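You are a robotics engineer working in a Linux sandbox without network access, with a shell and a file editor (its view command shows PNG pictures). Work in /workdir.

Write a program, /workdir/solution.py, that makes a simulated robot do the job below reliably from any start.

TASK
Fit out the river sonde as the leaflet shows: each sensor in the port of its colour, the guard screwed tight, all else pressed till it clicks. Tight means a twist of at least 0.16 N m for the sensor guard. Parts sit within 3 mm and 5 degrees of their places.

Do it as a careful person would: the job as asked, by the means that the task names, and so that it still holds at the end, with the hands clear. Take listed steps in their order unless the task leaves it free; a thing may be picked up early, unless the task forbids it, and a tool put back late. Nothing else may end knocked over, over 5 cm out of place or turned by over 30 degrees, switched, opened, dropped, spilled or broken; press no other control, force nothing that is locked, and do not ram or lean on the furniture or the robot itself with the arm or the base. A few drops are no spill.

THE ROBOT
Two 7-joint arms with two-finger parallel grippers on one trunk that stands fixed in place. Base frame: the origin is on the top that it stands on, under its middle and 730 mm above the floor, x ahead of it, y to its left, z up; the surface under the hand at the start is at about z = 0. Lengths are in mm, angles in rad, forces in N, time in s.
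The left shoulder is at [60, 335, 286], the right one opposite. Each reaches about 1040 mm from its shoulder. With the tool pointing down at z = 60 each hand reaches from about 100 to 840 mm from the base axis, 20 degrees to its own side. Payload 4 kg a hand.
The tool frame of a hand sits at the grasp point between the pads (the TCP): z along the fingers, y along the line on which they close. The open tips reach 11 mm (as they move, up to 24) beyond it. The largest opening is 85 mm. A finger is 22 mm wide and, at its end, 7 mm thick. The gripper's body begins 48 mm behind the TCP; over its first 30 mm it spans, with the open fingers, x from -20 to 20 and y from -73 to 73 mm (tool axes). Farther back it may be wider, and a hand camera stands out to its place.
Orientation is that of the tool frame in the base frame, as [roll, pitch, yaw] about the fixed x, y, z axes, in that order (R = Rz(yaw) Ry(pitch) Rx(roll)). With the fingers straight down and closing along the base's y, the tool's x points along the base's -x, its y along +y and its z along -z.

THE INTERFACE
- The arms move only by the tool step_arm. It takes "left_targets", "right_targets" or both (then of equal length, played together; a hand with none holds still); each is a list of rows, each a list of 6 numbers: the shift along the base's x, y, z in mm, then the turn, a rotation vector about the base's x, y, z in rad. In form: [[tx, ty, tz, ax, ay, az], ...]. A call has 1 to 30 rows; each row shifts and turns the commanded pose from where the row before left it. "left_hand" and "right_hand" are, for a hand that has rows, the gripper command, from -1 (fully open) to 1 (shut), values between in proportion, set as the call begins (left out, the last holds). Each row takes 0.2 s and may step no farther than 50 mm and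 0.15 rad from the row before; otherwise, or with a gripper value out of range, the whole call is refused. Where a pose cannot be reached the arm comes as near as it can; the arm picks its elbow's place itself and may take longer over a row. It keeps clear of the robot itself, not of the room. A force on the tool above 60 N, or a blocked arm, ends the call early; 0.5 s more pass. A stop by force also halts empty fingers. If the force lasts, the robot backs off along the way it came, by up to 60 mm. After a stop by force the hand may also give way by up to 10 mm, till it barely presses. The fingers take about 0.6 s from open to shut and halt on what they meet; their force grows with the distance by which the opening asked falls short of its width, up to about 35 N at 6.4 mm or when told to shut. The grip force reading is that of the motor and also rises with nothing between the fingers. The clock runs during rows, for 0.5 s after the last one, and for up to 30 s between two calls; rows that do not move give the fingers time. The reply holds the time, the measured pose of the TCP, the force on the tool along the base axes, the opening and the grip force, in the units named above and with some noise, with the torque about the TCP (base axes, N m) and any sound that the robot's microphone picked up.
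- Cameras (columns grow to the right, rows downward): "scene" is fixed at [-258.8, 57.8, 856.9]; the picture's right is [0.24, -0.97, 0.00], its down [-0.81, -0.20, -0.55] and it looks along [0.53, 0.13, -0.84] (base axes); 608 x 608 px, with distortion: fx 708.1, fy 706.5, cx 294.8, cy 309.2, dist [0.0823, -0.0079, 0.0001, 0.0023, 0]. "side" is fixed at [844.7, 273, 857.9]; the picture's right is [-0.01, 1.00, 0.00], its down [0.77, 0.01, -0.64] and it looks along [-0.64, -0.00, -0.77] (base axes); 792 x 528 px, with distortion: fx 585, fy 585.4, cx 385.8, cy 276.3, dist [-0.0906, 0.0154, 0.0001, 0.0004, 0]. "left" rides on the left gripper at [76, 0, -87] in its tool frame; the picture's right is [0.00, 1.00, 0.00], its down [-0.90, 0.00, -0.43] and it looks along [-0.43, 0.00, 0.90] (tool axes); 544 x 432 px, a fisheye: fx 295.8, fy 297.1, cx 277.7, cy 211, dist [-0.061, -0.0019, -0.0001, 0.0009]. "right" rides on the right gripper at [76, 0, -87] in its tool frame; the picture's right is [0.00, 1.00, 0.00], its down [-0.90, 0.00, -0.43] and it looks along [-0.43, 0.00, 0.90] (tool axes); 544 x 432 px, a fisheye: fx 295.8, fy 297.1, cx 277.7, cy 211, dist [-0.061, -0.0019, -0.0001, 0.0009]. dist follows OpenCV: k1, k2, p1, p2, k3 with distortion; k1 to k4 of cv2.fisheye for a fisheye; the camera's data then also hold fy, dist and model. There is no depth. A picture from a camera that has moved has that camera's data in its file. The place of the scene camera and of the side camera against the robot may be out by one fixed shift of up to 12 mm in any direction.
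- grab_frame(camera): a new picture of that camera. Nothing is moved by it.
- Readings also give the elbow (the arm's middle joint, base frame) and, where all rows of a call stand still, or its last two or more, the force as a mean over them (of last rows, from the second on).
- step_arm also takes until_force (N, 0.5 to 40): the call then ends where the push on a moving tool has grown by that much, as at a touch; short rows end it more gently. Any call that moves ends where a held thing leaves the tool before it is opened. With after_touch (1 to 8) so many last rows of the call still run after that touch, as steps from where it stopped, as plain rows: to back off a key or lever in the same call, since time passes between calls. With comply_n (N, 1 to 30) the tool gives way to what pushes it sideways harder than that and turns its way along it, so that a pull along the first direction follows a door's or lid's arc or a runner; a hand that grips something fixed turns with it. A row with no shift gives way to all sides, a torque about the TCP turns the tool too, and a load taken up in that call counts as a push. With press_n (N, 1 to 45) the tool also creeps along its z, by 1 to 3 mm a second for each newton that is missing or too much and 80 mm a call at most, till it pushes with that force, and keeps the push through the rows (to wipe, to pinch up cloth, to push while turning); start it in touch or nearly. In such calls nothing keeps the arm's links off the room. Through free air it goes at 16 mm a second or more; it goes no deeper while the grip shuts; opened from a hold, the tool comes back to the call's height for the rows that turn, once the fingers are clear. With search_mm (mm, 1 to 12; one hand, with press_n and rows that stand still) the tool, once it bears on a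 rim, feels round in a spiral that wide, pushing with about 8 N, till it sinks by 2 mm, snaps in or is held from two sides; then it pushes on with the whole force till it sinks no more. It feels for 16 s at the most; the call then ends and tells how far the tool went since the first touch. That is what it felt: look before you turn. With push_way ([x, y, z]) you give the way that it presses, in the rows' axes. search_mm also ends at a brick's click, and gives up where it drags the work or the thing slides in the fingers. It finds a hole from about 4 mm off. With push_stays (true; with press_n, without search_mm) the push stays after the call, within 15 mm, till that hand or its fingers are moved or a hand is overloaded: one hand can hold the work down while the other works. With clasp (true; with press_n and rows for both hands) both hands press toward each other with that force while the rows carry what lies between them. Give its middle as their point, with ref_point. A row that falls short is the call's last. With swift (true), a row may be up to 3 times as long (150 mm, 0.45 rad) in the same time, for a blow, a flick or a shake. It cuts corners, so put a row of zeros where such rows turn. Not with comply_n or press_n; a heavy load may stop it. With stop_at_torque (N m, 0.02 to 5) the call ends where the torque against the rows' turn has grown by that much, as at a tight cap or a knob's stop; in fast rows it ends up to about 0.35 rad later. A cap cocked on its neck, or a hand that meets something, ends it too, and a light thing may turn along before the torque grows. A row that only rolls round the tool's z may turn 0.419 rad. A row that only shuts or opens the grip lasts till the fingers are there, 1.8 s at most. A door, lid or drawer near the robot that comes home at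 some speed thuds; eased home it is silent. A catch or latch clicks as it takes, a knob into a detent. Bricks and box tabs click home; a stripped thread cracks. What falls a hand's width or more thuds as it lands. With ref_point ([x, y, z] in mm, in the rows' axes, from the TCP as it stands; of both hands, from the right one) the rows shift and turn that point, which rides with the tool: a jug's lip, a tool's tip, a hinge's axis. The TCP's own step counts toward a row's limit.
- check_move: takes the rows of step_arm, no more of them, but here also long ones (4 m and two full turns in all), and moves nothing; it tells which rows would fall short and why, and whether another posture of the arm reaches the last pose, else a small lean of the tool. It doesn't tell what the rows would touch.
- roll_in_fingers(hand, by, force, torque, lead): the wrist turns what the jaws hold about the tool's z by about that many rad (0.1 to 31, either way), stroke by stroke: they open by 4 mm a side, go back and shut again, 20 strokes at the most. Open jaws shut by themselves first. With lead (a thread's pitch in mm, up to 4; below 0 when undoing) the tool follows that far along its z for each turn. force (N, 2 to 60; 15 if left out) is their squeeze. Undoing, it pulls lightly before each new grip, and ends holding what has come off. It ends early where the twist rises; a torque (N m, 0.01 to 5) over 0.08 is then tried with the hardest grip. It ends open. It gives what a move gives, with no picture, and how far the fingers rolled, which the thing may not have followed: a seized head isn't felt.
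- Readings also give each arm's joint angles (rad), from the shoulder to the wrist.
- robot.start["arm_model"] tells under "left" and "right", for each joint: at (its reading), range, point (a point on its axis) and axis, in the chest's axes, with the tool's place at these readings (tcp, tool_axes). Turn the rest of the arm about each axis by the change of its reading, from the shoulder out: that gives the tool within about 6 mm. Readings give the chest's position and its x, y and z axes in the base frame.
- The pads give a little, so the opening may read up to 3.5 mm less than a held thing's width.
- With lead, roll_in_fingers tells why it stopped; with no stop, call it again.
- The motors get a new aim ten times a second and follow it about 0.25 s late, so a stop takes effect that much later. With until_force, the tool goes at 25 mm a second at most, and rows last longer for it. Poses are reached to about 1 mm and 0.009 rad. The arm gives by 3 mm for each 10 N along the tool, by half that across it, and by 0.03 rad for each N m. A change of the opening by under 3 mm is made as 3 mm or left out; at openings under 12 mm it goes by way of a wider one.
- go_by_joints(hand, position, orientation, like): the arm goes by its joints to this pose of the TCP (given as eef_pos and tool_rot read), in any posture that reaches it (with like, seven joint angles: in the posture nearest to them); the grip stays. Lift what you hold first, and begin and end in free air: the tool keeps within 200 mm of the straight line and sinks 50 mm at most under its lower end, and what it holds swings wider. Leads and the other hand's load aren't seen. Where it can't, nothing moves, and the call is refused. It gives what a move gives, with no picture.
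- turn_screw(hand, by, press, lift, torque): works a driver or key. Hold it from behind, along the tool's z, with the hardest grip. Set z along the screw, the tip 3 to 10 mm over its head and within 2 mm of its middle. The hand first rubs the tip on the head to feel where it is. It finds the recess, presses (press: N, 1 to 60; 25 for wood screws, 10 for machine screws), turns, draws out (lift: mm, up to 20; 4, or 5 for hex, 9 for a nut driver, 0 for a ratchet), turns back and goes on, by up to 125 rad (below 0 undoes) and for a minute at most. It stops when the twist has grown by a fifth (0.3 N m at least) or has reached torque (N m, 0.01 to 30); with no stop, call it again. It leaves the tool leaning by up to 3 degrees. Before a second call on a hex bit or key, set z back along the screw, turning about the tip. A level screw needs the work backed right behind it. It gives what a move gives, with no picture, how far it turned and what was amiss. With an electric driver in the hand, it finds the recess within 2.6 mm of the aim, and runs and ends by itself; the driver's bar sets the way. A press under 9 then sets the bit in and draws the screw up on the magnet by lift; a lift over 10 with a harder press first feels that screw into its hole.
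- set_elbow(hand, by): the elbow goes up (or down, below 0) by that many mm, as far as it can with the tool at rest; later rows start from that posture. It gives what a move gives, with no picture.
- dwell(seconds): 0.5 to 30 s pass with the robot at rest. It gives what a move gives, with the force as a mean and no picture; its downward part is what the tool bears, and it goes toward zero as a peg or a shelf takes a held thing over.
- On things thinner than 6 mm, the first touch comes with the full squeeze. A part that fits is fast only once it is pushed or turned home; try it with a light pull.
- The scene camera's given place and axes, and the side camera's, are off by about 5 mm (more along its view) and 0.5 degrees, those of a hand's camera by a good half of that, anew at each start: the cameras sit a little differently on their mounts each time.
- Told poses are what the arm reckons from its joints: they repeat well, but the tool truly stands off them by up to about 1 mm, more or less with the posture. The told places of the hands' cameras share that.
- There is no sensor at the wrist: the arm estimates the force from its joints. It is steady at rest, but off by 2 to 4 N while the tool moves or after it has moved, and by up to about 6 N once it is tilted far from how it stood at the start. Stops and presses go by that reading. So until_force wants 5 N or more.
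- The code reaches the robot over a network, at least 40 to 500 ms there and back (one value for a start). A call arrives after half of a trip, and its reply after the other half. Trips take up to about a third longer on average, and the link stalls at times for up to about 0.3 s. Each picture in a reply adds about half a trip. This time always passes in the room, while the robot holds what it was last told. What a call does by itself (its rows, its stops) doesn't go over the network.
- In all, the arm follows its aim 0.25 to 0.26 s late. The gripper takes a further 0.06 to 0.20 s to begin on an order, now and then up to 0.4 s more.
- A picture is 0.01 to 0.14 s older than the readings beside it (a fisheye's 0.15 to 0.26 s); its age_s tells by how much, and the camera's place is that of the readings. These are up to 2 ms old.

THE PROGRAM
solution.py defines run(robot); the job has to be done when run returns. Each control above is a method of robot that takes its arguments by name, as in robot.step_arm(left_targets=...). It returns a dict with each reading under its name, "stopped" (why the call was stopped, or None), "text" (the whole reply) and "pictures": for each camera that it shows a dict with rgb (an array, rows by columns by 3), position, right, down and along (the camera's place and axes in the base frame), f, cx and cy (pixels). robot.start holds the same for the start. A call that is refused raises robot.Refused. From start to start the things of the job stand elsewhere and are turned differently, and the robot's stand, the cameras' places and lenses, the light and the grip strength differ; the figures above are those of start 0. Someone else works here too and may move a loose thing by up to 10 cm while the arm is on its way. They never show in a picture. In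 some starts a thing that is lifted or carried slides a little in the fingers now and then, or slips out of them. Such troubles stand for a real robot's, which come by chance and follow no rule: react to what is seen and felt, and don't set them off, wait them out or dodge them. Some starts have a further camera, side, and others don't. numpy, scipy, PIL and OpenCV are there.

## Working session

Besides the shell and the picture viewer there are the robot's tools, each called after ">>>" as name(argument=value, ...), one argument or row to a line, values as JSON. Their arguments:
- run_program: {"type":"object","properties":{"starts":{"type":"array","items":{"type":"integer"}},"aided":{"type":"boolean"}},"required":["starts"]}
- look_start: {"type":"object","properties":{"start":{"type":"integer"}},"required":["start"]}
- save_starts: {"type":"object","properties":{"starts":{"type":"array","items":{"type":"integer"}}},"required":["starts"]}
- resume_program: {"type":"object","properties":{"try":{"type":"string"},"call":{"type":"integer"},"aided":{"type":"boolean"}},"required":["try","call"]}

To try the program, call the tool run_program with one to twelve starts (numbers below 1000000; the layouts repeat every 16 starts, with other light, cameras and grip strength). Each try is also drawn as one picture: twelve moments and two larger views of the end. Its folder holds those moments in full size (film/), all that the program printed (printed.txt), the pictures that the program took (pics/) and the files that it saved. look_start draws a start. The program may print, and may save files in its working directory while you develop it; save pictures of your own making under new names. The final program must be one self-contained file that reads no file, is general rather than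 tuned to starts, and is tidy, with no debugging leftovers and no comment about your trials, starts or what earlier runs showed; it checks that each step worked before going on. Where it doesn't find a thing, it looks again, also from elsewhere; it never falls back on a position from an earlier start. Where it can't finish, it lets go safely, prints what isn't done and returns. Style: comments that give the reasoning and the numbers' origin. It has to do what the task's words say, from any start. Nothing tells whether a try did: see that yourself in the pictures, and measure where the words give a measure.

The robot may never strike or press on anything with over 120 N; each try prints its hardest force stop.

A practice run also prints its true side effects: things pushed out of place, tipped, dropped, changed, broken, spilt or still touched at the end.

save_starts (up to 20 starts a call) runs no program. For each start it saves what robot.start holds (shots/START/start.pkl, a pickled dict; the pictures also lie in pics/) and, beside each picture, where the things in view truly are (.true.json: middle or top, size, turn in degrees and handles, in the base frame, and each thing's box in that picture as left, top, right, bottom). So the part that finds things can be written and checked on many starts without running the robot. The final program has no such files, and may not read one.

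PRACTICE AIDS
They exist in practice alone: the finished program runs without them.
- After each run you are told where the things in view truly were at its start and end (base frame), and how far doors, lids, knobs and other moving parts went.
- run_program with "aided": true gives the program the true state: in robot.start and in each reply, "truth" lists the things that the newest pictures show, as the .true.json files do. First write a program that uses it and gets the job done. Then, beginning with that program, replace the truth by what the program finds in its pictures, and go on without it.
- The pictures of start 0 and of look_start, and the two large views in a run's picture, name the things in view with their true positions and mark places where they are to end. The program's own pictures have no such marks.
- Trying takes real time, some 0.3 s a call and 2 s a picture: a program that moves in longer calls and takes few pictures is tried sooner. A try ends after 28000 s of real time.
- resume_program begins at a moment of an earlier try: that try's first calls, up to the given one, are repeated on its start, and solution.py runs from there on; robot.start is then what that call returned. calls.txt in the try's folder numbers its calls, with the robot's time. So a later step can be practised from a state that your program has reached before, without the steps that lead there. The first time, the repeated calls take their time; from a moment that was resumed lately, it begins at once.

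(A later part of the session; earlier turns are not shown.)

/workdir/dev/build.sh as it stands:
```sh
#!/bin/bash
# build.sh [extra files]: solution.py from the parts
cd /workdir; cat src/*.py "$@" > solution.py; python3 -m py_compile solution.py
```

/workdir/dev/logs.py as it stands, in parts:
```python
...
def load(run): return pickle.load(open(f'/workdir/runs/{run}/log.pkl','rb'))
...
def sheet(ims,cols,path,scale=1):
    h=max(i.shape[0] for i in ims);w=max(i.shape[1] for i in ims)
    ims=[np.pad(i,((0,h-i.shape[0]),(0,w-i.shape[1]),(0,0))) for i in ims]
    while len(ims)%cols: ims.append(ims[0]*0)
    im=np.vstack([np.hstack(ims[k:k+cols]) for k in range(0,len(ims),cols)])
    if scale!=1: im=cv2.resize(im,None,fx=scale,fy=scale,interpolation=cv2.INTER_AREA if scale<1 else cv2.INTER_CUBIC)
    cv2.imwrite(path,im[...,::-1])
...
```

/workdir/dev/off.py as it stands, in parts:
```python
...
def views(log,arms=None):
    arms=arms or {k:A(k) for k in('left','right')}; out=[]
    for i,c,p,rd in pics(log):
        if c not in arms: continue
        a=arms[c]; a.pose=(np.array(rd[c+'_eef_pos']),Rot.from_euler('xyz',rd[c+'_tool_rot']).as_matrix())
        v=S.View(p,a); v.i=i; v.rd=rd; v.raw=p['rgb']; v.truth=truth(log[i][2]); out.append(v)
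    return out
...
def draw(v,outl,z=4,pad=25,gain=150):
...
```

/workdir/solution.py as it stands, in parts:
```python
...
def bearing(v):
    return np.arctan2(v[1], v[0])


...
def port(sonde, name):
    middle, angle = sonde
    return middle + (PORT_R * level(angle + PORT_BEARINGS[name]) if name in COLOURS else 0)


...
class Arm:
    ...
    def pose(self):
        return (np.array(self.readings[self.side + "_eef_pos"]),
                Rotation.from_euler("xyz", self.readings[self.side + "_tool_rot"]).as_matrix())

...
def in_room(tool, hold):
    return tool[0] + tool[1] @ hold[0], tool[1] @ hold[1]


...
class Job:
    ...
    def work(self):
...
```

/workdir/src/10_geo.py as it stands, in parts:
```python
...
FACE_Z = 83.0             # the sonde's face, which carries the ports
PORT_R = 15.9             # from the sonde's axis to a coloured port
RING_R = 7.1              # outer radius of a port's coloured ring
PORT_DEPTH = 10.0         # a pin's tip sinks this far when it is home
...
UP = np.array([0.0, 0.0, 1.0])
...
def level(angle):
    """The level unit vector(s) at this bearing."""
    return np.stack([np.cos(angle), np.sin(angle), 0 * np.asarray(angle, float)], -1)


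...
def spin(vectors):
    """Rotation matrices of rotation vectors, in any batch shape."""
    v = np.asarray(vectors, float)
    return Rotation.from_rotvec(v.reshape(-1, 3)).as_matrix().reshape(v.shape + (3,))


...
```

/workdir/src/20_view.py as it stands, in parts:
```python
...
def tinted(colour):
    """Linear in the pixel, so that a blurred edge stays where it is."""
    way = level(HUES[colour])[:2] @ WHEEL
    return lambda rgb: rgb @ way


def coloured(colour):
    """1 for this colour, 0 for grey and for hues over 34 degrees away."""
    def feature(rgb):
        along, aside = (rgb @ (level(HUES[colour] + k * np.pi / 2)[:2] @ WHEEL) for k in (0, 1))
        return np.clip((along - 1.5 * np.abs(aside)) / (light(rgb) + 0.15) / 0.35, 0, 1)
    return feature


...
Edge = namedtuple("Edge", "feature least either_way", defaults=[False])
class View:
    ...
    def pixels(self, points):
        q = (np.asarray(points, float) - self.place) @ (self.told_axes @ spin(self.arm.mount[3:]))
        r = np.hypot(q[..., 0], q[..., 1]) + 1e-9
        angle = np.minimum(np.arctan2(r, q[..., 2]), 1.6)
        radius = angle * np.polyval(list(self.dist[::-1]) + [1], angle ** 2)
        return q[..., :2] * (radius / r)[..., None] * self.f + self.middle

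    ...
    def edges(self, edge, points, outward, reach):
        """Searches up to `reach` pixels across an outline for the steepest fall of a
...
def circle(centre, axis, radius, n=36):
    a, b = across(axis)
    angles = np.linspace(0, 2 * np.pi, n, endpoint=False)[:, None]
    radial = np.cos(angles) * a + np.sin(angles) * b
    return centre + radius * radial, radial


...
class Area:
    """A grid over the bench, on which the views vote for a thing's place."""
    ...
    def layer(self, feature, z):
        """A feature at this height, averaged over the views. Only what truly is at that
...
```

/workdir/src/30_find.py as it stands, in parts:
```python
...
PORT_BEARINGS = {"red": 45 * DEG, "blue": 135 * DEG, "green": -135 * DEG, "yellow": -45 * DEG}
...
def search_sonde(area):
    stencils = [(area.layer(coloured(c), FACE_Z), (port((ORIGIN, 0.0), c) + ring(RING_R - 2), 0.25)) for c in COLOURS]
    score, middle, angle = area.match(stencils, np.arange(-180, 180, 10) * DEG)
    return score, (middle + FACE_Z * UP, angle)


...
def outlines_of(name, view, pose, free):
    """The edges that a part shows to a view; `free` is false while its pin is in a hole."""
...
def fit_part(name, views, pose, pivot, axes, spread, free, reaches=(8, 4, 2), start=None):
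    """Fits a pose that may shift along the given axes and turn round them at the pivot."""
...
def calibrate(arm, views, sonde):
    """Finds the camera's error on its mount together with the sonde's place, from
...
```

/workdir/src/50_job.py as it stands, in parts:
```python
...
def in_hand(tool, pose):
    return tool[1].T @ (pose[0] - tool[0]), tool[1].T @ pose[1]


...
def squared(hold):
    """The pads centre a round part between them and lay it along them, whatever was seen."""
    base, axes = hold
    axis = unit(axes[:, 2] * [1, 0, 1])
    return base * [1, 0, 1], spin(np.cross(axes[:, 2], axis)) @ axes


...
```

```bash
cd /workdir; cat > dev/replay.py <<'E'
from off import *
import importlib.util,io,contextlib
class End(Exception): pass
class Replay:
    class Refused(Exception): pass
    def __init__(s,log): s.log=[e for e in log]; s.i=0; s.start=log[0][2]
    def __getattr__(s,n):
        def f(**k):
            s.i+=1
            if s.i>=len(s.log) or s.log[s.i][0]!=n: raise End(f'{s.i} {n}')
            r=s.log[s.i][2]
            if 'refused' in r: raise s.Refused(r['refused'])
            return r
        return f
    def truth(s):
        for j in range(s.i,-1,-1):
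            if 'truth' in s.log[j][2]: return truth(s.log[j][2])
def module(run):
    p=f'/workdir/runs/{run}/solution.py'
    import os
    if not os.path.exists(p): p='/workdir/dev/versions/'+run[:3]+'.py'
    sp=importlib.util.spec_from_file_location('old',p);m=importlib.util.module_from_spec(sp);sp.loader.exec_module(m);return m
E
mkdir -p dev/versions; cp solution.py dev/versions/013.py; ls runs/013_start1; cat > dev/t6.py <<'E'
from replay import *
import pickle
for run in sys.argv[1:]:
    M=module(run);r=Replay(load(run));job=M.Job(r);rec=[]
    mh=M.Job.measure_hold
    def hook(self,name):
        h0=self.hold;mh(self,name);rec.append(dict(name=name,i=r.i,side=self.arm.side,before=h0,after=self.hold,mount=self.arm.mount.copy(),sonde=self.arm.sonde))
    M.Job.measure_hold=hook
    lo=M.Job.lower
    def hook2(self,z,force,mm):
        a=self.arm
        if mm<2 and force==6:
            name=rec[-1]['name'];p,R=M.in_room(a.pose,self.hold);t=r.truth()[name]
            out.append(f"{name} {a.side} lean {np.degrees(np.arccos(-a.pose[1][2,2])):.0f} head {M.bearing(-a.pose[1][:,0])/M.DEG:.0f} est tip-port {(p-M.port(a.sonde,name))} est mid {p+40*R[:,2]} true {t['centre']} tilt {t['tilt']}")
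        return lo(self,z,force,mm)
    M.Job.lower=hook2;out=[]
    try:
        with contextlib.redirect_stdout(io.StringIO()): job.work()
    except Exception as e: print(repr(e))
    for a in job.arms: print(a.side,a.mount[:3],a.mount[3:]/M.DEG,a.sonde[0],round(a.sonde[1]/M.DEG,1))
    print('\n'.join(out)); pickle.dump(rec,open(f'/tmp/rec_{run}.pkl','wb'))
E
cd dev; python t6.py 013_start1 013_start5
```

```text
calls.txt
film
film.png
log.pkl
pics
printed.txt
solution.py
Trouble('the wiper could not be fitted')
right [-0.31 -0.08 -2.28] [-0.4   0.09  0.03] [269.78  28.73  83.34] -0.2
left [-0.91  0.52 -1.78] [0.13 0.1  0.02] [269.93  30.21  83.2 ] -0.5
yellow right lean 16 head -136 est tip-port [-0.33  0.22  9.22] est mid [280.72  17.7  132.56] true [282.0, 19.0, 132.0] tilt 1
red right lean 1 head -90 est tip-port [ 0.39 -0.21 10.41] est mid [281.42  39.95 133.75] true [281.0, 43.0, 135.0] tilt 1
red right lean 1 head -90 est tip-port [ -0.24  -2.11 -10.18] est mid [279.79  37.37 113.14] true [280.0, 41.0, 114.0] tilt 2
blue right lean 1 head 165 est tip-port [-0.   -1.24  9.77] est mid [258.45  39.04 133.11] true [261.0, 39.0, 134.0] tilt 1
blue right lean 1 head 165 est tip-port [ -1.96   0.41 -10.92] est mid [256.81  40.81 112.41] true [259.0, 41.0, 113.0] tilt 0
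green right lean 0 head -135 est tip-port [-0.14  0.11  9.45] est mid [258.46  17.83 132.79] true [260.0, 20.0, 133.0] tilt 1
wiper right lean 7 head -175 est tip-port [ 0.08 -0.03 10.61] est mid [269.76  28.71 133.95] true [270.0, 30.0, 141.0] tilt 8
wiper right lean 6 head -174 est tip-port [-2.33 -0.33  0.32] est mid [267.08  28.22 123.66] true [268.0, 32.0, 133.0] tilt 7
Trouble('the wiper could not be fitted')
right [ 0.09  1.01 -5.84] [-0.2   0.29  0.06] [220.88  80.82  83.3 ] -0.3
left [ 1.37  0.27 -2.2 ] [-0.18 -0.5  -0.1 ] [218.96  80.85  83.22] -0.1
yellow right lean 1 head 134 est tip-port [ 0.11  0.36 10.01] est mid [232.1   69.74 133.31] true [233.0, 68.0, 134.0] tilt 1
yellow right lean 1 head 134 est tip-port [-2.11  2.04 -9.6 ] est mid [229.89  71.83 113.7 ] true [231.0, 70.0, 114.0] tilt 0
red right lean 16 head -91 est tip-port [-0.04  0.12  9.92] est mid [232.15  92.33 133.22] true [231.0, 93.0, 133.0] tilt 1
blue right lean 0 head -16 est tip-port [-0.47  0.02  9.2 ] est mid [209.5   92.12 132.5 ] true [208.0, 92.0, 132.0] tilt 0
green left lean 17 head 45 est tip-port [0.03 0.74 9.78] est mid [207.87  70.06 133.  ] true [207.0, 68.0, 133.0] tilt 2
green left lean 18 head 45 est tip-port [ 2.14  1.09 -8.45] est mid [210.23  69.43 114.75] true [209.0, 67.0, 114.0] tilt 3
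wiper right lean 3 head 175 est tip-port [ 0.57 -0.38  9.95] est mid [221.4   80.74 133.25] true [224.0, 80.0, 141.0] tilt 4
wiper right lean 3 head 175 est tip-port [ 0.84  0.28 -0.05] est mid [221.68  81.04 123.25] true [226.0, 82.0, 134.0] tilt 3
```

```bash
cd /workdir/dev; cat > t7.py <<'E'
from off import *
from scipy.optimize import least_squares
sets=[]
for run,c in(('013_start1',(270,30)),('013_start5',(220,80))):
    V=views(load(run))[:10]
    for side in('left','right'):
        W=[v for v in V if v.arm.side==side];a=W[0].arm
        S.calibrate(a,W[1:],(np.array([*c,83.]),0.0));obs=[]
        for v in W:
            for k in S.COLOURS:
                P,N=S.circle(S.port(a.sonde,k),S.UP,S.RING_R,32);px,w,ok=v.edges(S.Edge(S.tinted(k),.02),P,N,2.5)
                obs.append((v,k,N[ok],px[ok],w[ok]))
        sets.append((a,obs,np.r_[a.mount,a.sonde[0][:2],a.sonde[1]],W))
def res(x,fixz=None,split=False):
    R,r,z,bias=x[:4];out=[]
    for j,(a,obs,_,_) in enumerate(sets):
        y=x[4+9*j:13+9*j];a.mount=y[:6]
        for v,k,N,px,w in obs:
            P=np.r_[y[6:8],z]+R*S.level(y[8]+S.PORT_BEARINGS[k])+r*N
            g=((v.pixels(P)-px)*w).sum(1)+bias; out.append(g)
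            if split and k=='red': print(j,v.i,round(np.linalg.norm(v.place-P[0])),(2*(g[:,None]*w).mean(0)).round(2),end=' | ')
        if split: print()
        out.append(y[:6]/([3,3,4]+[.3*S.DEG]*3))
    return np.concatenate(out)
x0=np.r_[15.9,7.1,83,0,np.concatenate([s[2] for s in sets])]
s=least_squares(res,x0,x_scale=np.r_[.1,.1,1,.1,np.tile([1,1,1,.005,.005,.005,1,1,.01],4)]);x=s.x
print(x[:4],np.std(s.fun));Y=x[4:].reshape(4,9);Y[:,[3,4,5,8]]/=S.DEG;print(Y);Y[:,[3,4,5,8]]*=S.DEG
res(x,split=True)
E
python t7.py
```

```text
[15.54  6.97 83.91  0.13] 0.16218660569122031
[[ -0.81   0.01   1.49   0.15   0.23  -0.57 269.83  30.19   0.09]
 [ -0.28  -0.61   1.33  -0.36   0.14  -0.19 269.82  28.75   0.02]
 [  1.1   -0.01   1.12  -0.1   -0.41  -0.22 219.13  80.84  -0.02]
 [  0.14   0.54  -2.39  -0.15   0.34  -0.19 220.89  80.85  -0.02]]
0 8 433 [0.03 0.12] | 0 14 274 [-0.11 -0.08] | 0 18 175 [ 0.07 -0.08] | 0 22 178 [-0.03 -0.08] | 0 26 185 [0.1  0.08] | 
1 6 436 [ 0.01 -0.06] | 1 32 281 [-0.02  0.04] | 1 36 169 [-0.17 -0.04] | 1 40 174 [-0.03  0.04] | 1 44 161 [0.06 0.  ] | 
2 8 409 [ 0.03 -0.05] | 2 14 275 [-0.07  0.05] | 2 19 179 [-0.01  0.04] | 2 23 179 [-0.07  0.17] | 2 27 175 [ 0.28 -0.22] | 
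3 6 469 [ 0.04 -0.11] | 3 33 286 [0.06 0.08] | 3 37 174 [ 0.06 -0.02] | 3 41 179 [-0.02  0.03] | 3 45 165 [-0.12 -0.03] | 
```

```bash
cd /workdir; python - <<'E'
s=open('src/10_geo.py').read()
s=s.replace("PORT_R = 15.9             # from the sonde's axis to a coloured port\nRING_R = 7.1              # outer radius of a port's coloured ring",
"PORT_R = 15.56            # from the sonde's axis to a coloured port: they form a 22 mm square\nRING_R, RING_Z = 7.0, 84.0   # outer radius and top of a port's coloured ring")
open('src/10_geo.py','w').write(s)
s=open('src/30_find.py').read()
s=s.replace("area.layer(coloured(c), FACE_Z)","area.layer(coloured(c), RING_Z)").replace("middle + FACE_Z * UP","middle + RING_Z * UP")
open('src/30_find.py','w').write(s)
E
dev/build.sh; cd dev; cat >> off.py <<'E'
def calibrated(run,c=None):
    "all views of a run with both cameras calibrated"
    V=views(load(run))
    m=S.search_sonde(S.Area(V[:10],(280,30),(130,200),20,cell=3))[1]
    for side in('left','right'):
        W=[v for v in V[:10] if v.arm.side==side];a=W[0].arm
        s=S.search_sonde(S.Area(W[1:],m[0][:2],15,25,cell=1))[1]
        S.calibrate(a,W[1:],s)
    return V
def episodes(V):
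    "(name, views before the grip, view at the grip, views while held)"
    out=[]
    for k,v in enumerate(V):
        w=v.rd[v.arm.side+'_opening'];w0=V[k-1].rd[V[k-1].arm.side+'_opening']
        if k>11 and V[k-1].arm is v.arm and w<w0-10 and w<60 and v.tool[0][2]<V[k-1].tool[0][2]-20 and v.tool[0][2]<125 and (w<16 or w>50):
            held=[]
            for u in V[k+1:]:
                if u.arm is not v.arm or abs(u.rd[u.arm.side+'_opening']-w)>3.5: break
                held.append(u)
            T={**V[k-2].truth,**V[k-1].truth,**v.truth}
            name=min((n for n in T if n in S.PARTS),key=lambda n:np.linalg.norm(np.array(T[n]['centre'][:2])-v.tool[0][:2]))
            out.append((name,V[k-2:k],v,held))
    return out
E
cat > t8.py <<'E'
from off import *
I=np.eye(3);E=1e-3;ims=[]
def seg(name,v,pose,free):
    out=[]
    for _,e,P,N in S.outlines_of(name,v,pose,free):
        px,w,ok=v.edges(e,P,N,3);g=((px-v.pixels(P))*w).sum(1)
        sc=np.linalg.norm(v.pixels(P+.1*N)-v.pixels(P),axis=1)*10
        out.append(round(float(np.median((g/sc)[ok])),2) if ok.sum()>2 else None)
    return out
for run in sys.argv[2:]:
    V=calibrated(run)
    for name,pre,g,held in episodes(V):
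        if (name in S.COLOURS)!=(sys.argv[1]=='sensor') or (name not in S.COLOURS and name!=sys.argv[1]): continue
        t=pre[1].truth[name];R=I if name!='wiper' else S.spin(S.UP*(t['yaw']+90)*S.DEG)
        p=np.r_[t['centre'][:2],7]-(7*R[:,0] if name=='wiper' else 0)
        res=[S.fit_part(name,[v],(p,R),p,I,[4,4,E,E,E,.2],False,(5,3,2)) for v in pre]
        pose=res[1][1];hold=S.in_hand(g.tool,pose)
        print(name,'lean',round(np.degrees(np.arccos(-g.tool[1][2,2]))),'hover-close in tool',g.tool[1].T@(res[0][1][0]-pose[0]),'hold',hold[0],seg(name,pre[1],pose,False))
        hold=S.squared(hold)
        for v in [g]+held[:2]:
            q=S.in_room(v.tool,hold);print('    ',seg(name,v,q,v is not g))
            if name=='wiper': ims.append(draw(v,S.outlines_of(name,v,q,True),4,20))
if ims: sheet(ims,6,'o.png')
E
python t8.py sensor 013_start1 013_start5;python t8.py wiper 013_start1 013_start5
```

```text
yellow lean 15 hover-close in tool [ 0.18 -0.26 -0.05] hold [19.11  0.37 78.64] [-0.05, 0.82, -0.28]
     [-0.01, 0.51, -0.11]
     [-0.25, 0.99, 0.48, -2.03]
     [-0.18, 0.44, 0.25, -1.47]
red lean 0 hover-close in tool [ 0.13 -0.59  0.  ] hold [ 0.59  0.5  80.7 ] [-0.03, 0.5, -1.11]
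     [-0.0, 0.78, -0.23]
     [-0.14, -0.76, -1.73, 0.1]
     [-0.02, -1.07, 1.01, 0.51]
blue lean 0 hover-close in tool [-0.07 -0.41 -0.  ] hold [ 0.77 -0.19 80.4 ] [-0.02, 0.1, -1.11]
     [0.09, -0.04, -0.85]
     [0.57, -0.58, -1.13, 0.61]
     [-0.81, -0.8, -0.91, 1.72]
green lean 0 hover-close in tool [ 0.07 -0.24 -0.  ] hold [ 5.02 -0.33 81.4 ] [-0.17, 0.58, -0.34]
     [0.04, 0.47, -0.26]
     [-0.24, -0.52, -1.48, -1.0]
     [-0.24, -1.41, None, 0.04]
yellow lean 0 hover-close in tool [ 0.15  0.07 -0.  ] hold [ 1.   -0.37 81.3 ] [-0.07, 0.67, -0.54]
     [-0.22, 0.42, -0.62]
     [-0.32, 0.22, -0.67, -0.99]
     [-0.28, 0.79, -0.28, -1.61]
red lean 15 hover-close in tool [ 0.16  0.19 -0.04] hold [18.72 -0.06 79.35] [-0.09, 0.86, -0.32]
     [-0.31, 0.87, 0.33]
     [0.02, -0.03, -0.6, 0.07]
     [0.04, -0.21, -0.63, -0.03]
blue lean 0 hover-close in tool [ 0.25  0.05 -0.  ] hold [-3.04 -0.27 80.81] [-0.08, 0.66, -0.47]
     [-0.1, 0.68, -0.3]
     [0.05, 1.28, 0.09, -1.99]
     [0.17, 0.98, 0.08, -1.72]
green lean 15 hover-close in tool [ 0.89 -0.06 -0.24] hold [14.16 -0.39 78.52] [-0.17, 0.54, -0.64]
     [-0.22, 1.07, 0.55]
     [-0.22, None, 0.39, -1.98]
     [-0.24, 1.15, 0.39, -1.96]
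wiper lean 0 hover-close in tool [-0.09  0.42 -0.  ] hold [  0.39   0.55 107.7 ] [0.0, -0.18, -0.22, -0.07]
     [-0.26, 0.5, -0.72, 0.87]
     [-0.46, 0.46, -0.31, 0.72, 0.26]
     [0.14, 0.51, 0.95, 0.88, 0.76]
wiper lean 0 hover-close in tool [ 0.2  0.9 -0. ] hold [  1.07  -0.61 107.8 ] [-0.1, -0.22, -0.21, -0.3]
     [-0.2, 0.7, 0.43, -0.72]
     [-0.18, 1.09, 0.69, -0.29, -0.22]
     [-0.16, 0.7, None, -0.41, 0.14]
```

View /workdir/dev/o.png

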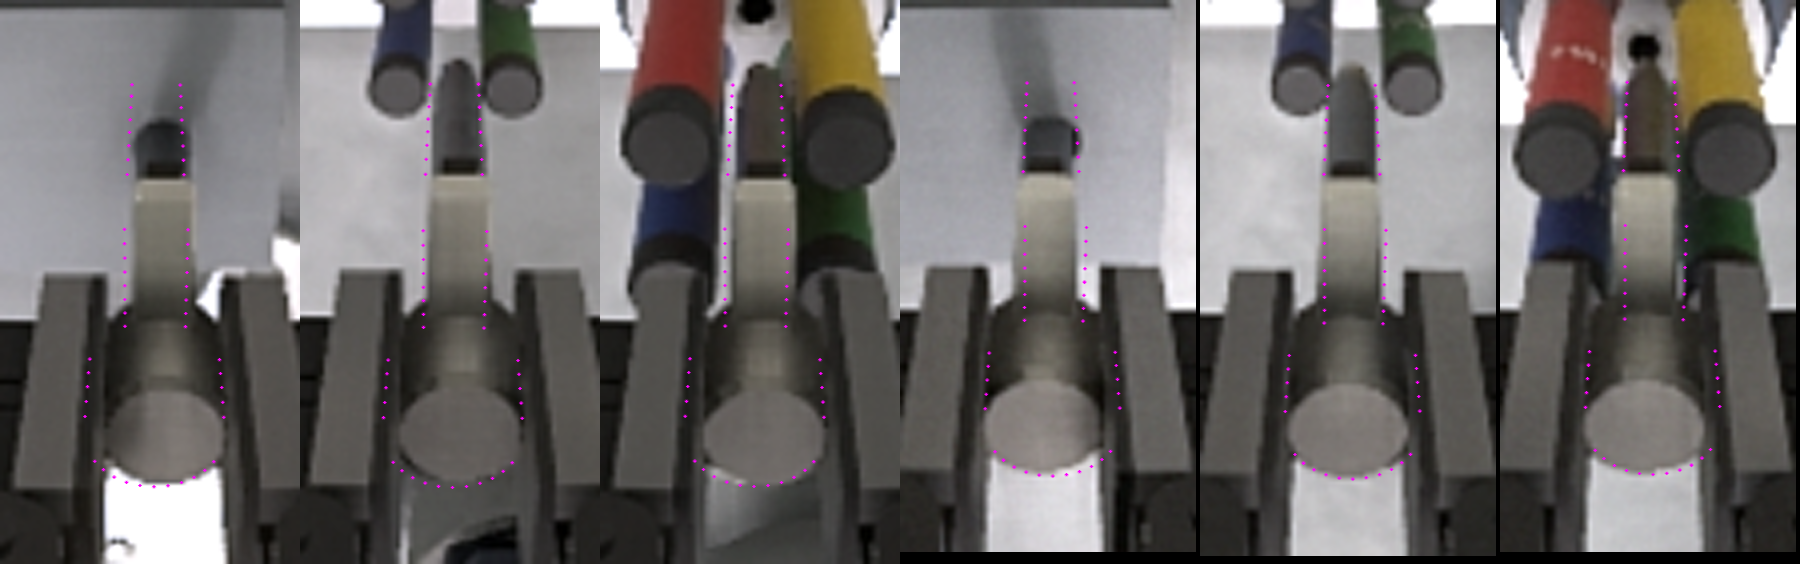

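```bash
cd /workdir; ls; ls dev runs; wc -l src/*.py; cat dev/build.sh dev/tail.py; cat src/10_geo.py src/20_view.py
```

```text
__pycache__
dev
pics
runs
shots
solution.py
src
start0
dev:
am1.py
base.py
build.sh
cam0.py
exp.py
fake.py
fit0.py
kin0.py
kin1.py
leaf.png
lib0.py
logs.py
o.png
off.py
parts.png
replay.py
sc0.png
sc1.png
sc2.png
sc3.png
summ.py
t1.py
t2.py
t3.py
t4.py
t5.py
t6.py
t7.py
t8.py
tail.py
versions

runs:
002_start1
003_start1
004_start1
005_start1
006_start1
007_start1
008_start1
009_start1
010_start1
011_start0
011_start1
011_start10
011_start11
011_start2
011_start3
011_start4
011_start5
011_start6
011_start7
011_start8
011_start9
012_start12
012_start13
012_start14
012_start15
013_start1
013_start5
   96 src/10_geo.py
  209 src/20_view.py
  186 src/30_find.py
  369 src/40_arm.py
  481 src/50_job.py
 1341 total
#!/bin/bash
# build.sh [extra files]: solution.py from the parts
cd /workdir; cat src/*.py "$@" > solution.py; python3 -m py_compile solution.py

# ---- development only: records every call ----
import pickle as _pk, traceback as _tb, time as _tm
class _Rec:
    def __init__(s, r): s._r=r; s.start=r.start; s.Refused=r.Refused; s.log=[('start',{},r.start)]
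    def __getattr__(s, n):
        f=getattr(s._r,n)
        def g(**k):
            try: rep=f(**k)
            except s._r.Refused as e:
                s.log.append((n,k,{'refused':str(e)})); raise
            s.log.append((n,k,rep)); return rep
        return g
_run=run
def run(robot):
    r=_Rec(robot)
    try: _run(r)
    except Exception: _tb.print_exc()
    finally:
        _pk.dump(r.log,open('log.pkl','wb'))

import itertools
from collections import namedtuple

import cv2
import numpy as np
from scipy.ndimage import gaussian_filter1d
from scipy.optimize import least_squares
from scipy.spatial.transform import Rotation

# --------------------------------------------------------------------------
# Sizes in mm, measured on the parts with the hand cameras and by touch. The
# bench top is z = 0.
# --------------------------------------------------------------------------
COLOURS = ("yellow", "red", "blue", "green")   # leaflet, steps 2 and 3
FACE_Z = 83.0             # the sonde's face, which carries the ports
PORT_R = 15.56            # from the sonde's axis to a coloured port: they form a 22 mm square
RING_R, RING_Z = 7.0, 84.0   # outer radius and top of a port's coloured ring
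PORT_DEPTH = 10.0         # a pin's tip sinks this far when it is home
HOLDER_Z = 37.0           # top of the holder
HOLDER_FLOOR = 7.0        # bottom of its holes
HOLDER_PITCH = 40.0
SENSOR_LEN, SENSOR_R = 80.0, 6.0
SLEEVE = (27.0, 74.0)     # the coloured sleeve, from the pin's tip; the black cap follows
WIPER_LEN, SHAFT_R, HUB_R, HUB_LEN = 102.0, 4.0, 7.0, 14.0
BRUSH_TOP, BRUSH_REACH, BRUSH_WIDTH = 96.0, 21.0, 6.0    # the arm that carries its brush
GUARD_LEN, GUARD_R = 122.0, 29.0
THREAD_BAND, TOP_BAND = 30.0, 24.0   # the guard's closed ends: the longer one is threaded
GUARD_REST_Z = 74.0       # its foot when it lies on the start of the thread
GUARD_HOME_Z = 68.0       # and on the sonde's shoulder, three turns later
THREAD_PITCH = 2.0
SINKER_R, SINKER_H, SPIGOT_H, CHAMFER = 29.0, 25.0, 7.5, 2.5
LEAFLET_W, LEAFLET_H, LEAFLET_LEAN, LEAFLET_DEPTH = 420.0, 265.0, 0.5, 193.0

# The trunk: a foot, a plate on it and a pole that leans back; (end, end, radius).
TRUNK = (((0, 0, 0), (0, 0, 60), 50), ((-75, 0, 100), (45, 0, 100), 38),
         ((0, 0, 105), (-225, 0, 1000), 28))

UP = np.array([0.0, 0.0, 1.0])
DEG = np.pi / 180


class Trouble(Exception):
    """A step went wrong in a way that a fresh look and another try may mend."""


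def unit(v):
    v = np.asarray(v, float)
    return v / np.maximum(np.linalg.norm(v, axis=-1, keepdims=True), 1e-9)


def wrap(angle):
    return (angle + np.pi) % (2 * np.pi) - np.pi


def level(angle):
    """The level unit vector(s) at this bearing."""
    return np.stack([np.cos(angle), np.sin(angle), 0 * np.asarray(angle, float)], -1)


def bearing(v):
    return np.arctan2(v[1], v[0])


def at_height(p, z):
    return np.array([p[0], p[1], z], float)


def spin(vectors):
    """Rotation matrices of rotation vectors, in any batch shape."""
    v = np.asarray(vectors, float)
    return Rotation.from_rotvec(v.reshape(-1, 3)).as_matrix().reshape(v.shape + (3,))


def turn_between(a, b):
    """The rotation vector(s), in base axes, from orientation a to b."""
    m = b @ np.swapaxes(a, -1, -2)
    return Rotation.from_matrix(m.reshape(-1, 3, 3)).as_rotvec().reshape(m.shape[:-1])


def tool_axes(heading, lean=0.0):
    """Fingers down and closing level; the camera looks toward `heading`, and
    the fingers lean that way by `lean` (at 90 degrees the camera is beneath)."""
    return spin(UP * heading) @ spin([0, -lean, 0]) @ np.diag([-1.0, 1.0, -1.0])


def across(axis):
    """Two unit vectors square to the axis and to each other."""
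    a = unit(np.cross(axis, UP if abs(axis[2]) < 0.9 else [1.0, 0, 0]))
    return a, np.cross(axis, a)


def to_segment(points, a, b):
    a, d = np.asarray(a, float), np.subtract(b, a, dtype=float)
    t = np.clip((points - a) @ d / max(d @ d, 1e-9), 0, 1)
    return np.linalg.norm(points - a - t[..., None] * d, axis=-1)


# --------------------------------------------------------------------------
# Pictures. Only the hand cameras are used: they can be taken to wherever a
# thing is, and their errors are those of the arm that has to reach it.
# --------------------------------------------------------------------------
CAMERA = np.array([76.0, 0.0, -87.0])     # in tool axes
# Half of the open gripper's outline, with a margin, in focal lengths from the picture's middle.
GRIPPER_OUTLINE = np.array([[0, 0.52], [0.21, 0.52], [0.34, 0.46], [0.28, 0.3], [0.28, 0.1], [0.43, 0.1],
                            [0.57, 0.27], [0.74, 0.29], [1.0, 0.55], [1.0, 0.8], [0, 0.8]])
# Where the four colours lie on the colour wheel once the bench is balanced to grey.
HUES = {"red": 0 * DEG, "yellow": 45 * DEG, "green": 136 * DEG, "blue": -134 * DEG}
WHEEL = np.array([[2, -1, -1] / np.sqrt(6), [0, 1, -1] / np.sqrt(2)])


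# Features: each takes pixels in units of the bench's colour.
def light(rgb):
    return rgb.mean(-1)


def dark(rgb):
    """1 for black plastic, 0 for the bench even in shadow (over 0.7 of its usual light)."""
    return np.clip((0.72 - light(rgb)) / 0.3, 0, 1)


def cream(rgb):
    """Paper and the wiper's head are lighter and yellower than anything grey."""
    return np.log(light(rgb) + 0.05) + 3 * (rgb[..., 0] - rgb[..., 2]) / (light(rgb) + 0.15)


def tinted(colour):
    """Linear in the pixel, so that a blurred edge stays where it is."""
    way = level(HUES[colour])[:2] @ WHEEL
    return lambda rgb: rgb @ way


def coloured(colour):
    """1 for this colour, 0 for grey and for hues over 34 degrees away."""
    def feature(rgb):
        along, aside = (rgb @ (level(HUES[colour] + k * np.pi / 2)[:2] @ WHEEL) for k in (0, 1))
        return np.clip((along - 1.5 * np.abs(aside)) / (light(rgb) + 0.15) / 0.35, 0, 1)
    return feature


# What makes an edge: a feature, its least fall per pixel, and whether a rise will do as well.
Edge = namedtuple("Edge", "feature least either_way", defaults=[False])


class View:
    """A hand camera's picture, and the way between places and pixels."""

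    def __init__(self, picture, arm):
        self.arm, self.tool = arm, arm.pose
        self.told_place = np.array(picture["position"], float)
        self.told_axes = Rotation.from_matrix(np.array([picture[k] for k in ("right", "down", "along")]).T).as_matrix()
        self.f = np.array([picture["f"], picture["fy"]])
        self.middle = np.array([picture["cx"], picture["cy"]])
        self.dist = picture["dist"]
        rgb = np.asarray(picture["rgb"], np.float32)
        self.clear = np.zeros(rgb.shape[:2], np.uint8)
        cv2.circle(self.clear, tuple(self.middle.astype(int).tolist()), int(0.96 * self.f[0]), 1, -1)
        for side in (1, -1):
            cv2.fillPoly(self.clear, [(GRIPPER_OUTLINE * [side, 1] * self.f + self.middle).astype(np.int32)], 0)
        self.rgb = rgb / np.maximum(np.median(rgb[self.clear > 0], axis=0), 1)

    @property
    def place(self):
        return self.told_place + self.told_axes @ self.arm.mount[:3]

    def pixels(self, points):
        q = (np.asarray(points, float) - self.place) @ (self.told_axes @ spin(self.arm.mount[3:]))
        r = np.hypot(q[..., 0], q[..., 1]) + 1e-9
        angle = np.minimum(np.arctan2(r, q[..., 2]), 1.6)
        radius = angle * np.polyval(list(self.dist[::-1]) + [1], angle ** 2)
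        return q[..., :2] * (radius / r)[..., None] * self.f + self.middle

    def at(self, pixels):
        """The colours at rows and columns of pixels, and whether each is in the clear."""
        u, v = np.moveaxis(pixels.astype(np.float32), -1, 0)
        return (cv2.remap(self.rgb, u, v, cv2.INTER_LINEAR, borderMode=cv2.BORDER_REPLICATE),
                cv2.remap(self.clear, u, v, cv2.INTER_NEAREST) > 0)

    def hide(self, points):
        """Strikes the convex body with these points on its outline off the picture."""
        pixels = self.pixels(points).reshape(-1, 2)
        pixels = pixels[np.linalg.norm((pixels - self.middle) / self.f, axis=1) < 1.25]
        if len(pixels) > 2:
            cv2.fillConvexPoly(self.clear, cv2.convexHull(pixels.astype(np.int32)), 0)

    def hide_ball(self, centre, radius):
        self.hide(circle(centre, unit(centre - self.place), radius, 12)[0])

    def edges(self, edge, points, outward, reach):
        """Searches up to `reach` pixels across an outline for the steepest fall of a
        feature: the pixels found, the ways searched and where there was an edge."""
        start = self.pixels(points)
        way = unit(self.pixels(points + 0.2 * outward) - start)
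        steps = np.arange(-reach - 2, reach + 2.01, 0.25)
        line, beside = start[:, None] + steps[:, None] * way[:, None], way[:, None, ::-1] * [1, -1]
        profile = edge.feature(np.mean([self.at(line + k * beside)[0] for k in (-1, 0, 1)], axis=0))
        fall = -4 * gaussian_filter1d(profile, 3, axis=1, order=1, mode="nearest")
        fall = np.abs(fall) if edge.either_way else fall
        rows, k = np.arange(len(start)), 8 + fall[:, 8:-8].argmax(1)
        before, peak, after = fall[rows, k - 1], fall[rows, k], fall[rows, k + 1]
        shift = steps[k] + 0.25 * np.clip(0.5 * (before - after) / np.minimum(before - 2 * peak + after, -1e-9), -1, 1)
        inside = ((start > 3) & (start < np.array(self.clear.shape[::-1]) - 4)).all(1)
        return start + shift[:, None] * way, way, inside & (peak > edge.least) & (peak >= np.maximum(before, after))


# Outlines: points, and at each a way that leads out of the region.
def circle(centre, axis, radius, n=36):
    a, b = across(axis)
    angles = np.linspace(0, 2 * np.pi, n, endpoint=False)[:, None]
    radial = np.cos(angles) * a + np.sin(angles) * b
    return centre + radius * radial, radial


def facing(eye, base, axis, radius, share):
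    """Ways out from a cylinder's axis to the side that the eye sees; a share of 1 or -1 gives its edges."""
    to_eye = eye - base - ((eye - base) @ axis) * axis
    angles = np.arccos(min(radius / np.linalg.norm(to_eye), 0.99)) * np.asarray(share, float)[:, None]
    return np.cos(angles) * unit(to_eye) + np.sin(angles) * np.cross(axis, unit(to_eye))


def flanks(eye, base, axis, radius, low, high, n=14):
    radial = np.repeat(facing(eye, base, axis, radius, [-1, 1]), n, axis=0)
    return base + np.tile(np.linspace(low, high, n), 2)[:, None] * axis + radius * radial, radial


def arc(eye, base, axis, radius, height, outward, n=11, far=False):
    """The near (or far) half of a cylinder's rim; the region ends there along outward * axis."""
    radial = facing(eye, base, axis, radius, np.linspace(-0.7, 0.7, n)) * (-1 if far else 1)
    return base + height * axis + radius * radial, np.tile(outward * axis, (n, 1))


def line(a, b, outward, n=8):
    return np.linspace(a, b, n), np.tile(outward, (n, 1))


def fit(outlines, spread, reaches=(6, 3, 2), start=None):
    """Moves a model's outlines onto the edges in the pictures. outlines(x) lists
    (view, edge, points, ways out); x is expected to be zero, give or take
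    `spread`. Returns x and the share of the outlines that lies on an edge."""
    spread = np.asarray(spread, float)
    x = np.zeros(len(spread)) if start is None else np.asarray(start, float)
    for reach in reaches:
        found = [view.edges(*outline, reach) for view, *outline in outlines(x)]
        pixels, ways, sharp = (np.concatenate(column) for column in zip(*found))

        def gaps(x):
            model = np.vstack([view.pixels(points) for view, _, points, _ in outlines(x)])
            return ((model - pixels) * ways).sum(1)

        def costs(x):
            # Neighbouring points share their errors, so each counts as good to a
            # pixel only, and one that has found some other edge counts for little.
            gap = gaps(x)[sharp]
            return np.r_[gap / (1 + (gap / (0.3 * reach)) ** 2) ** 0.35, x / spread]

        x = least_squares(costs, x, x_scale=spread, max_nfev=12).x
    return x, np.mean(sharp & (np.abs(gaps(x)) < 1))


class Area:
    """A grid over the bench, on which the views vote for a thing's place."""

    def __init__(self, views, middle=(320, 60), reach=(420, 560), margin=0, cell=2.0):
        """A thing's middle is sought within `reach`; the grid goes on by `margin` for the rest of it."""
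        self.views, self.cell = views, cell
        x, y = np.meshgrid(*(np.arange(-r - margin, r + margin, cell) for r in np.broadcast_to(reach, 2)))
        self.points = np.stack([x + middle[0], y + middle[1], 0 * x], -1)
        self.free = (np.abs(np.stack([x, y], -1)) <= reach).all(-1)
        self.seen = {}

    def layer(self, feature, z):
        """A feature at this height, averaged over the views. Only what truly is at that
        height coincides in all of them; a lone witness among several counts for less."""
        if z not in self.seen:
            self.seen[z] = [view.at(view.pixels(self.points + z * UP)) for view in self.views]
        total = sum((feature(rgb).T * clear.T).T for rgb, clear in self.seen[z])
        count = sum(clear.astype(np.float32) for _, clear in self.seen[z])
        return (total.T / np.maximum(count, min(len(self.views), 1.5)).T).T.astype(np.float32)

    def match(self, stencils, angles=(0.0,), blur=2.0):
        """The score, place and angle at which the stencils gather the most.
        Each is a layer, followed by pairs of points and their weight in all."""
        best = (-np.inf, None, None)
        for angle in angles:
            score = 0
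            for layer, *parts in stencils:
                points = np.vstack([points for points, _ in parts])
                weights = np.concatenate([np.ones(len(points)) * weight / len(points) for points, weight in parts])
                cells = np.round(points @ spin(UP * angle).T / self.cell).astype(int)
                half = np.abs(cells).max(0)
                kernel = np.zeros((2 * half[1] + 1, 2 * half[0] + 1), np.float32)
                np.add.at(kernel, (cells[:, 1] + half[1], cells[:, 0] + half[0]), weights)
                score = score + cv2.filter2D(layer, -1, kernel, borderType=cv2.BORDER_CONSTANT)
            score = np.where(self.free, cv2.GaussianBlur(score, (0, 0), blur / self.cell), -1)
            k = np.unravel_index(score.argmax(), score.shape)
            best = max(best, (float(score[k]), self.points[k], angle), key=lambda b: b[0])
        return best


def patch(xs, ys):
    return np.array([(x, y, 0.0) for x in xs for y in ys])


def ring(radius, n=12):
    return circle(np.zeros(3), UP, radius, n)[0]
```

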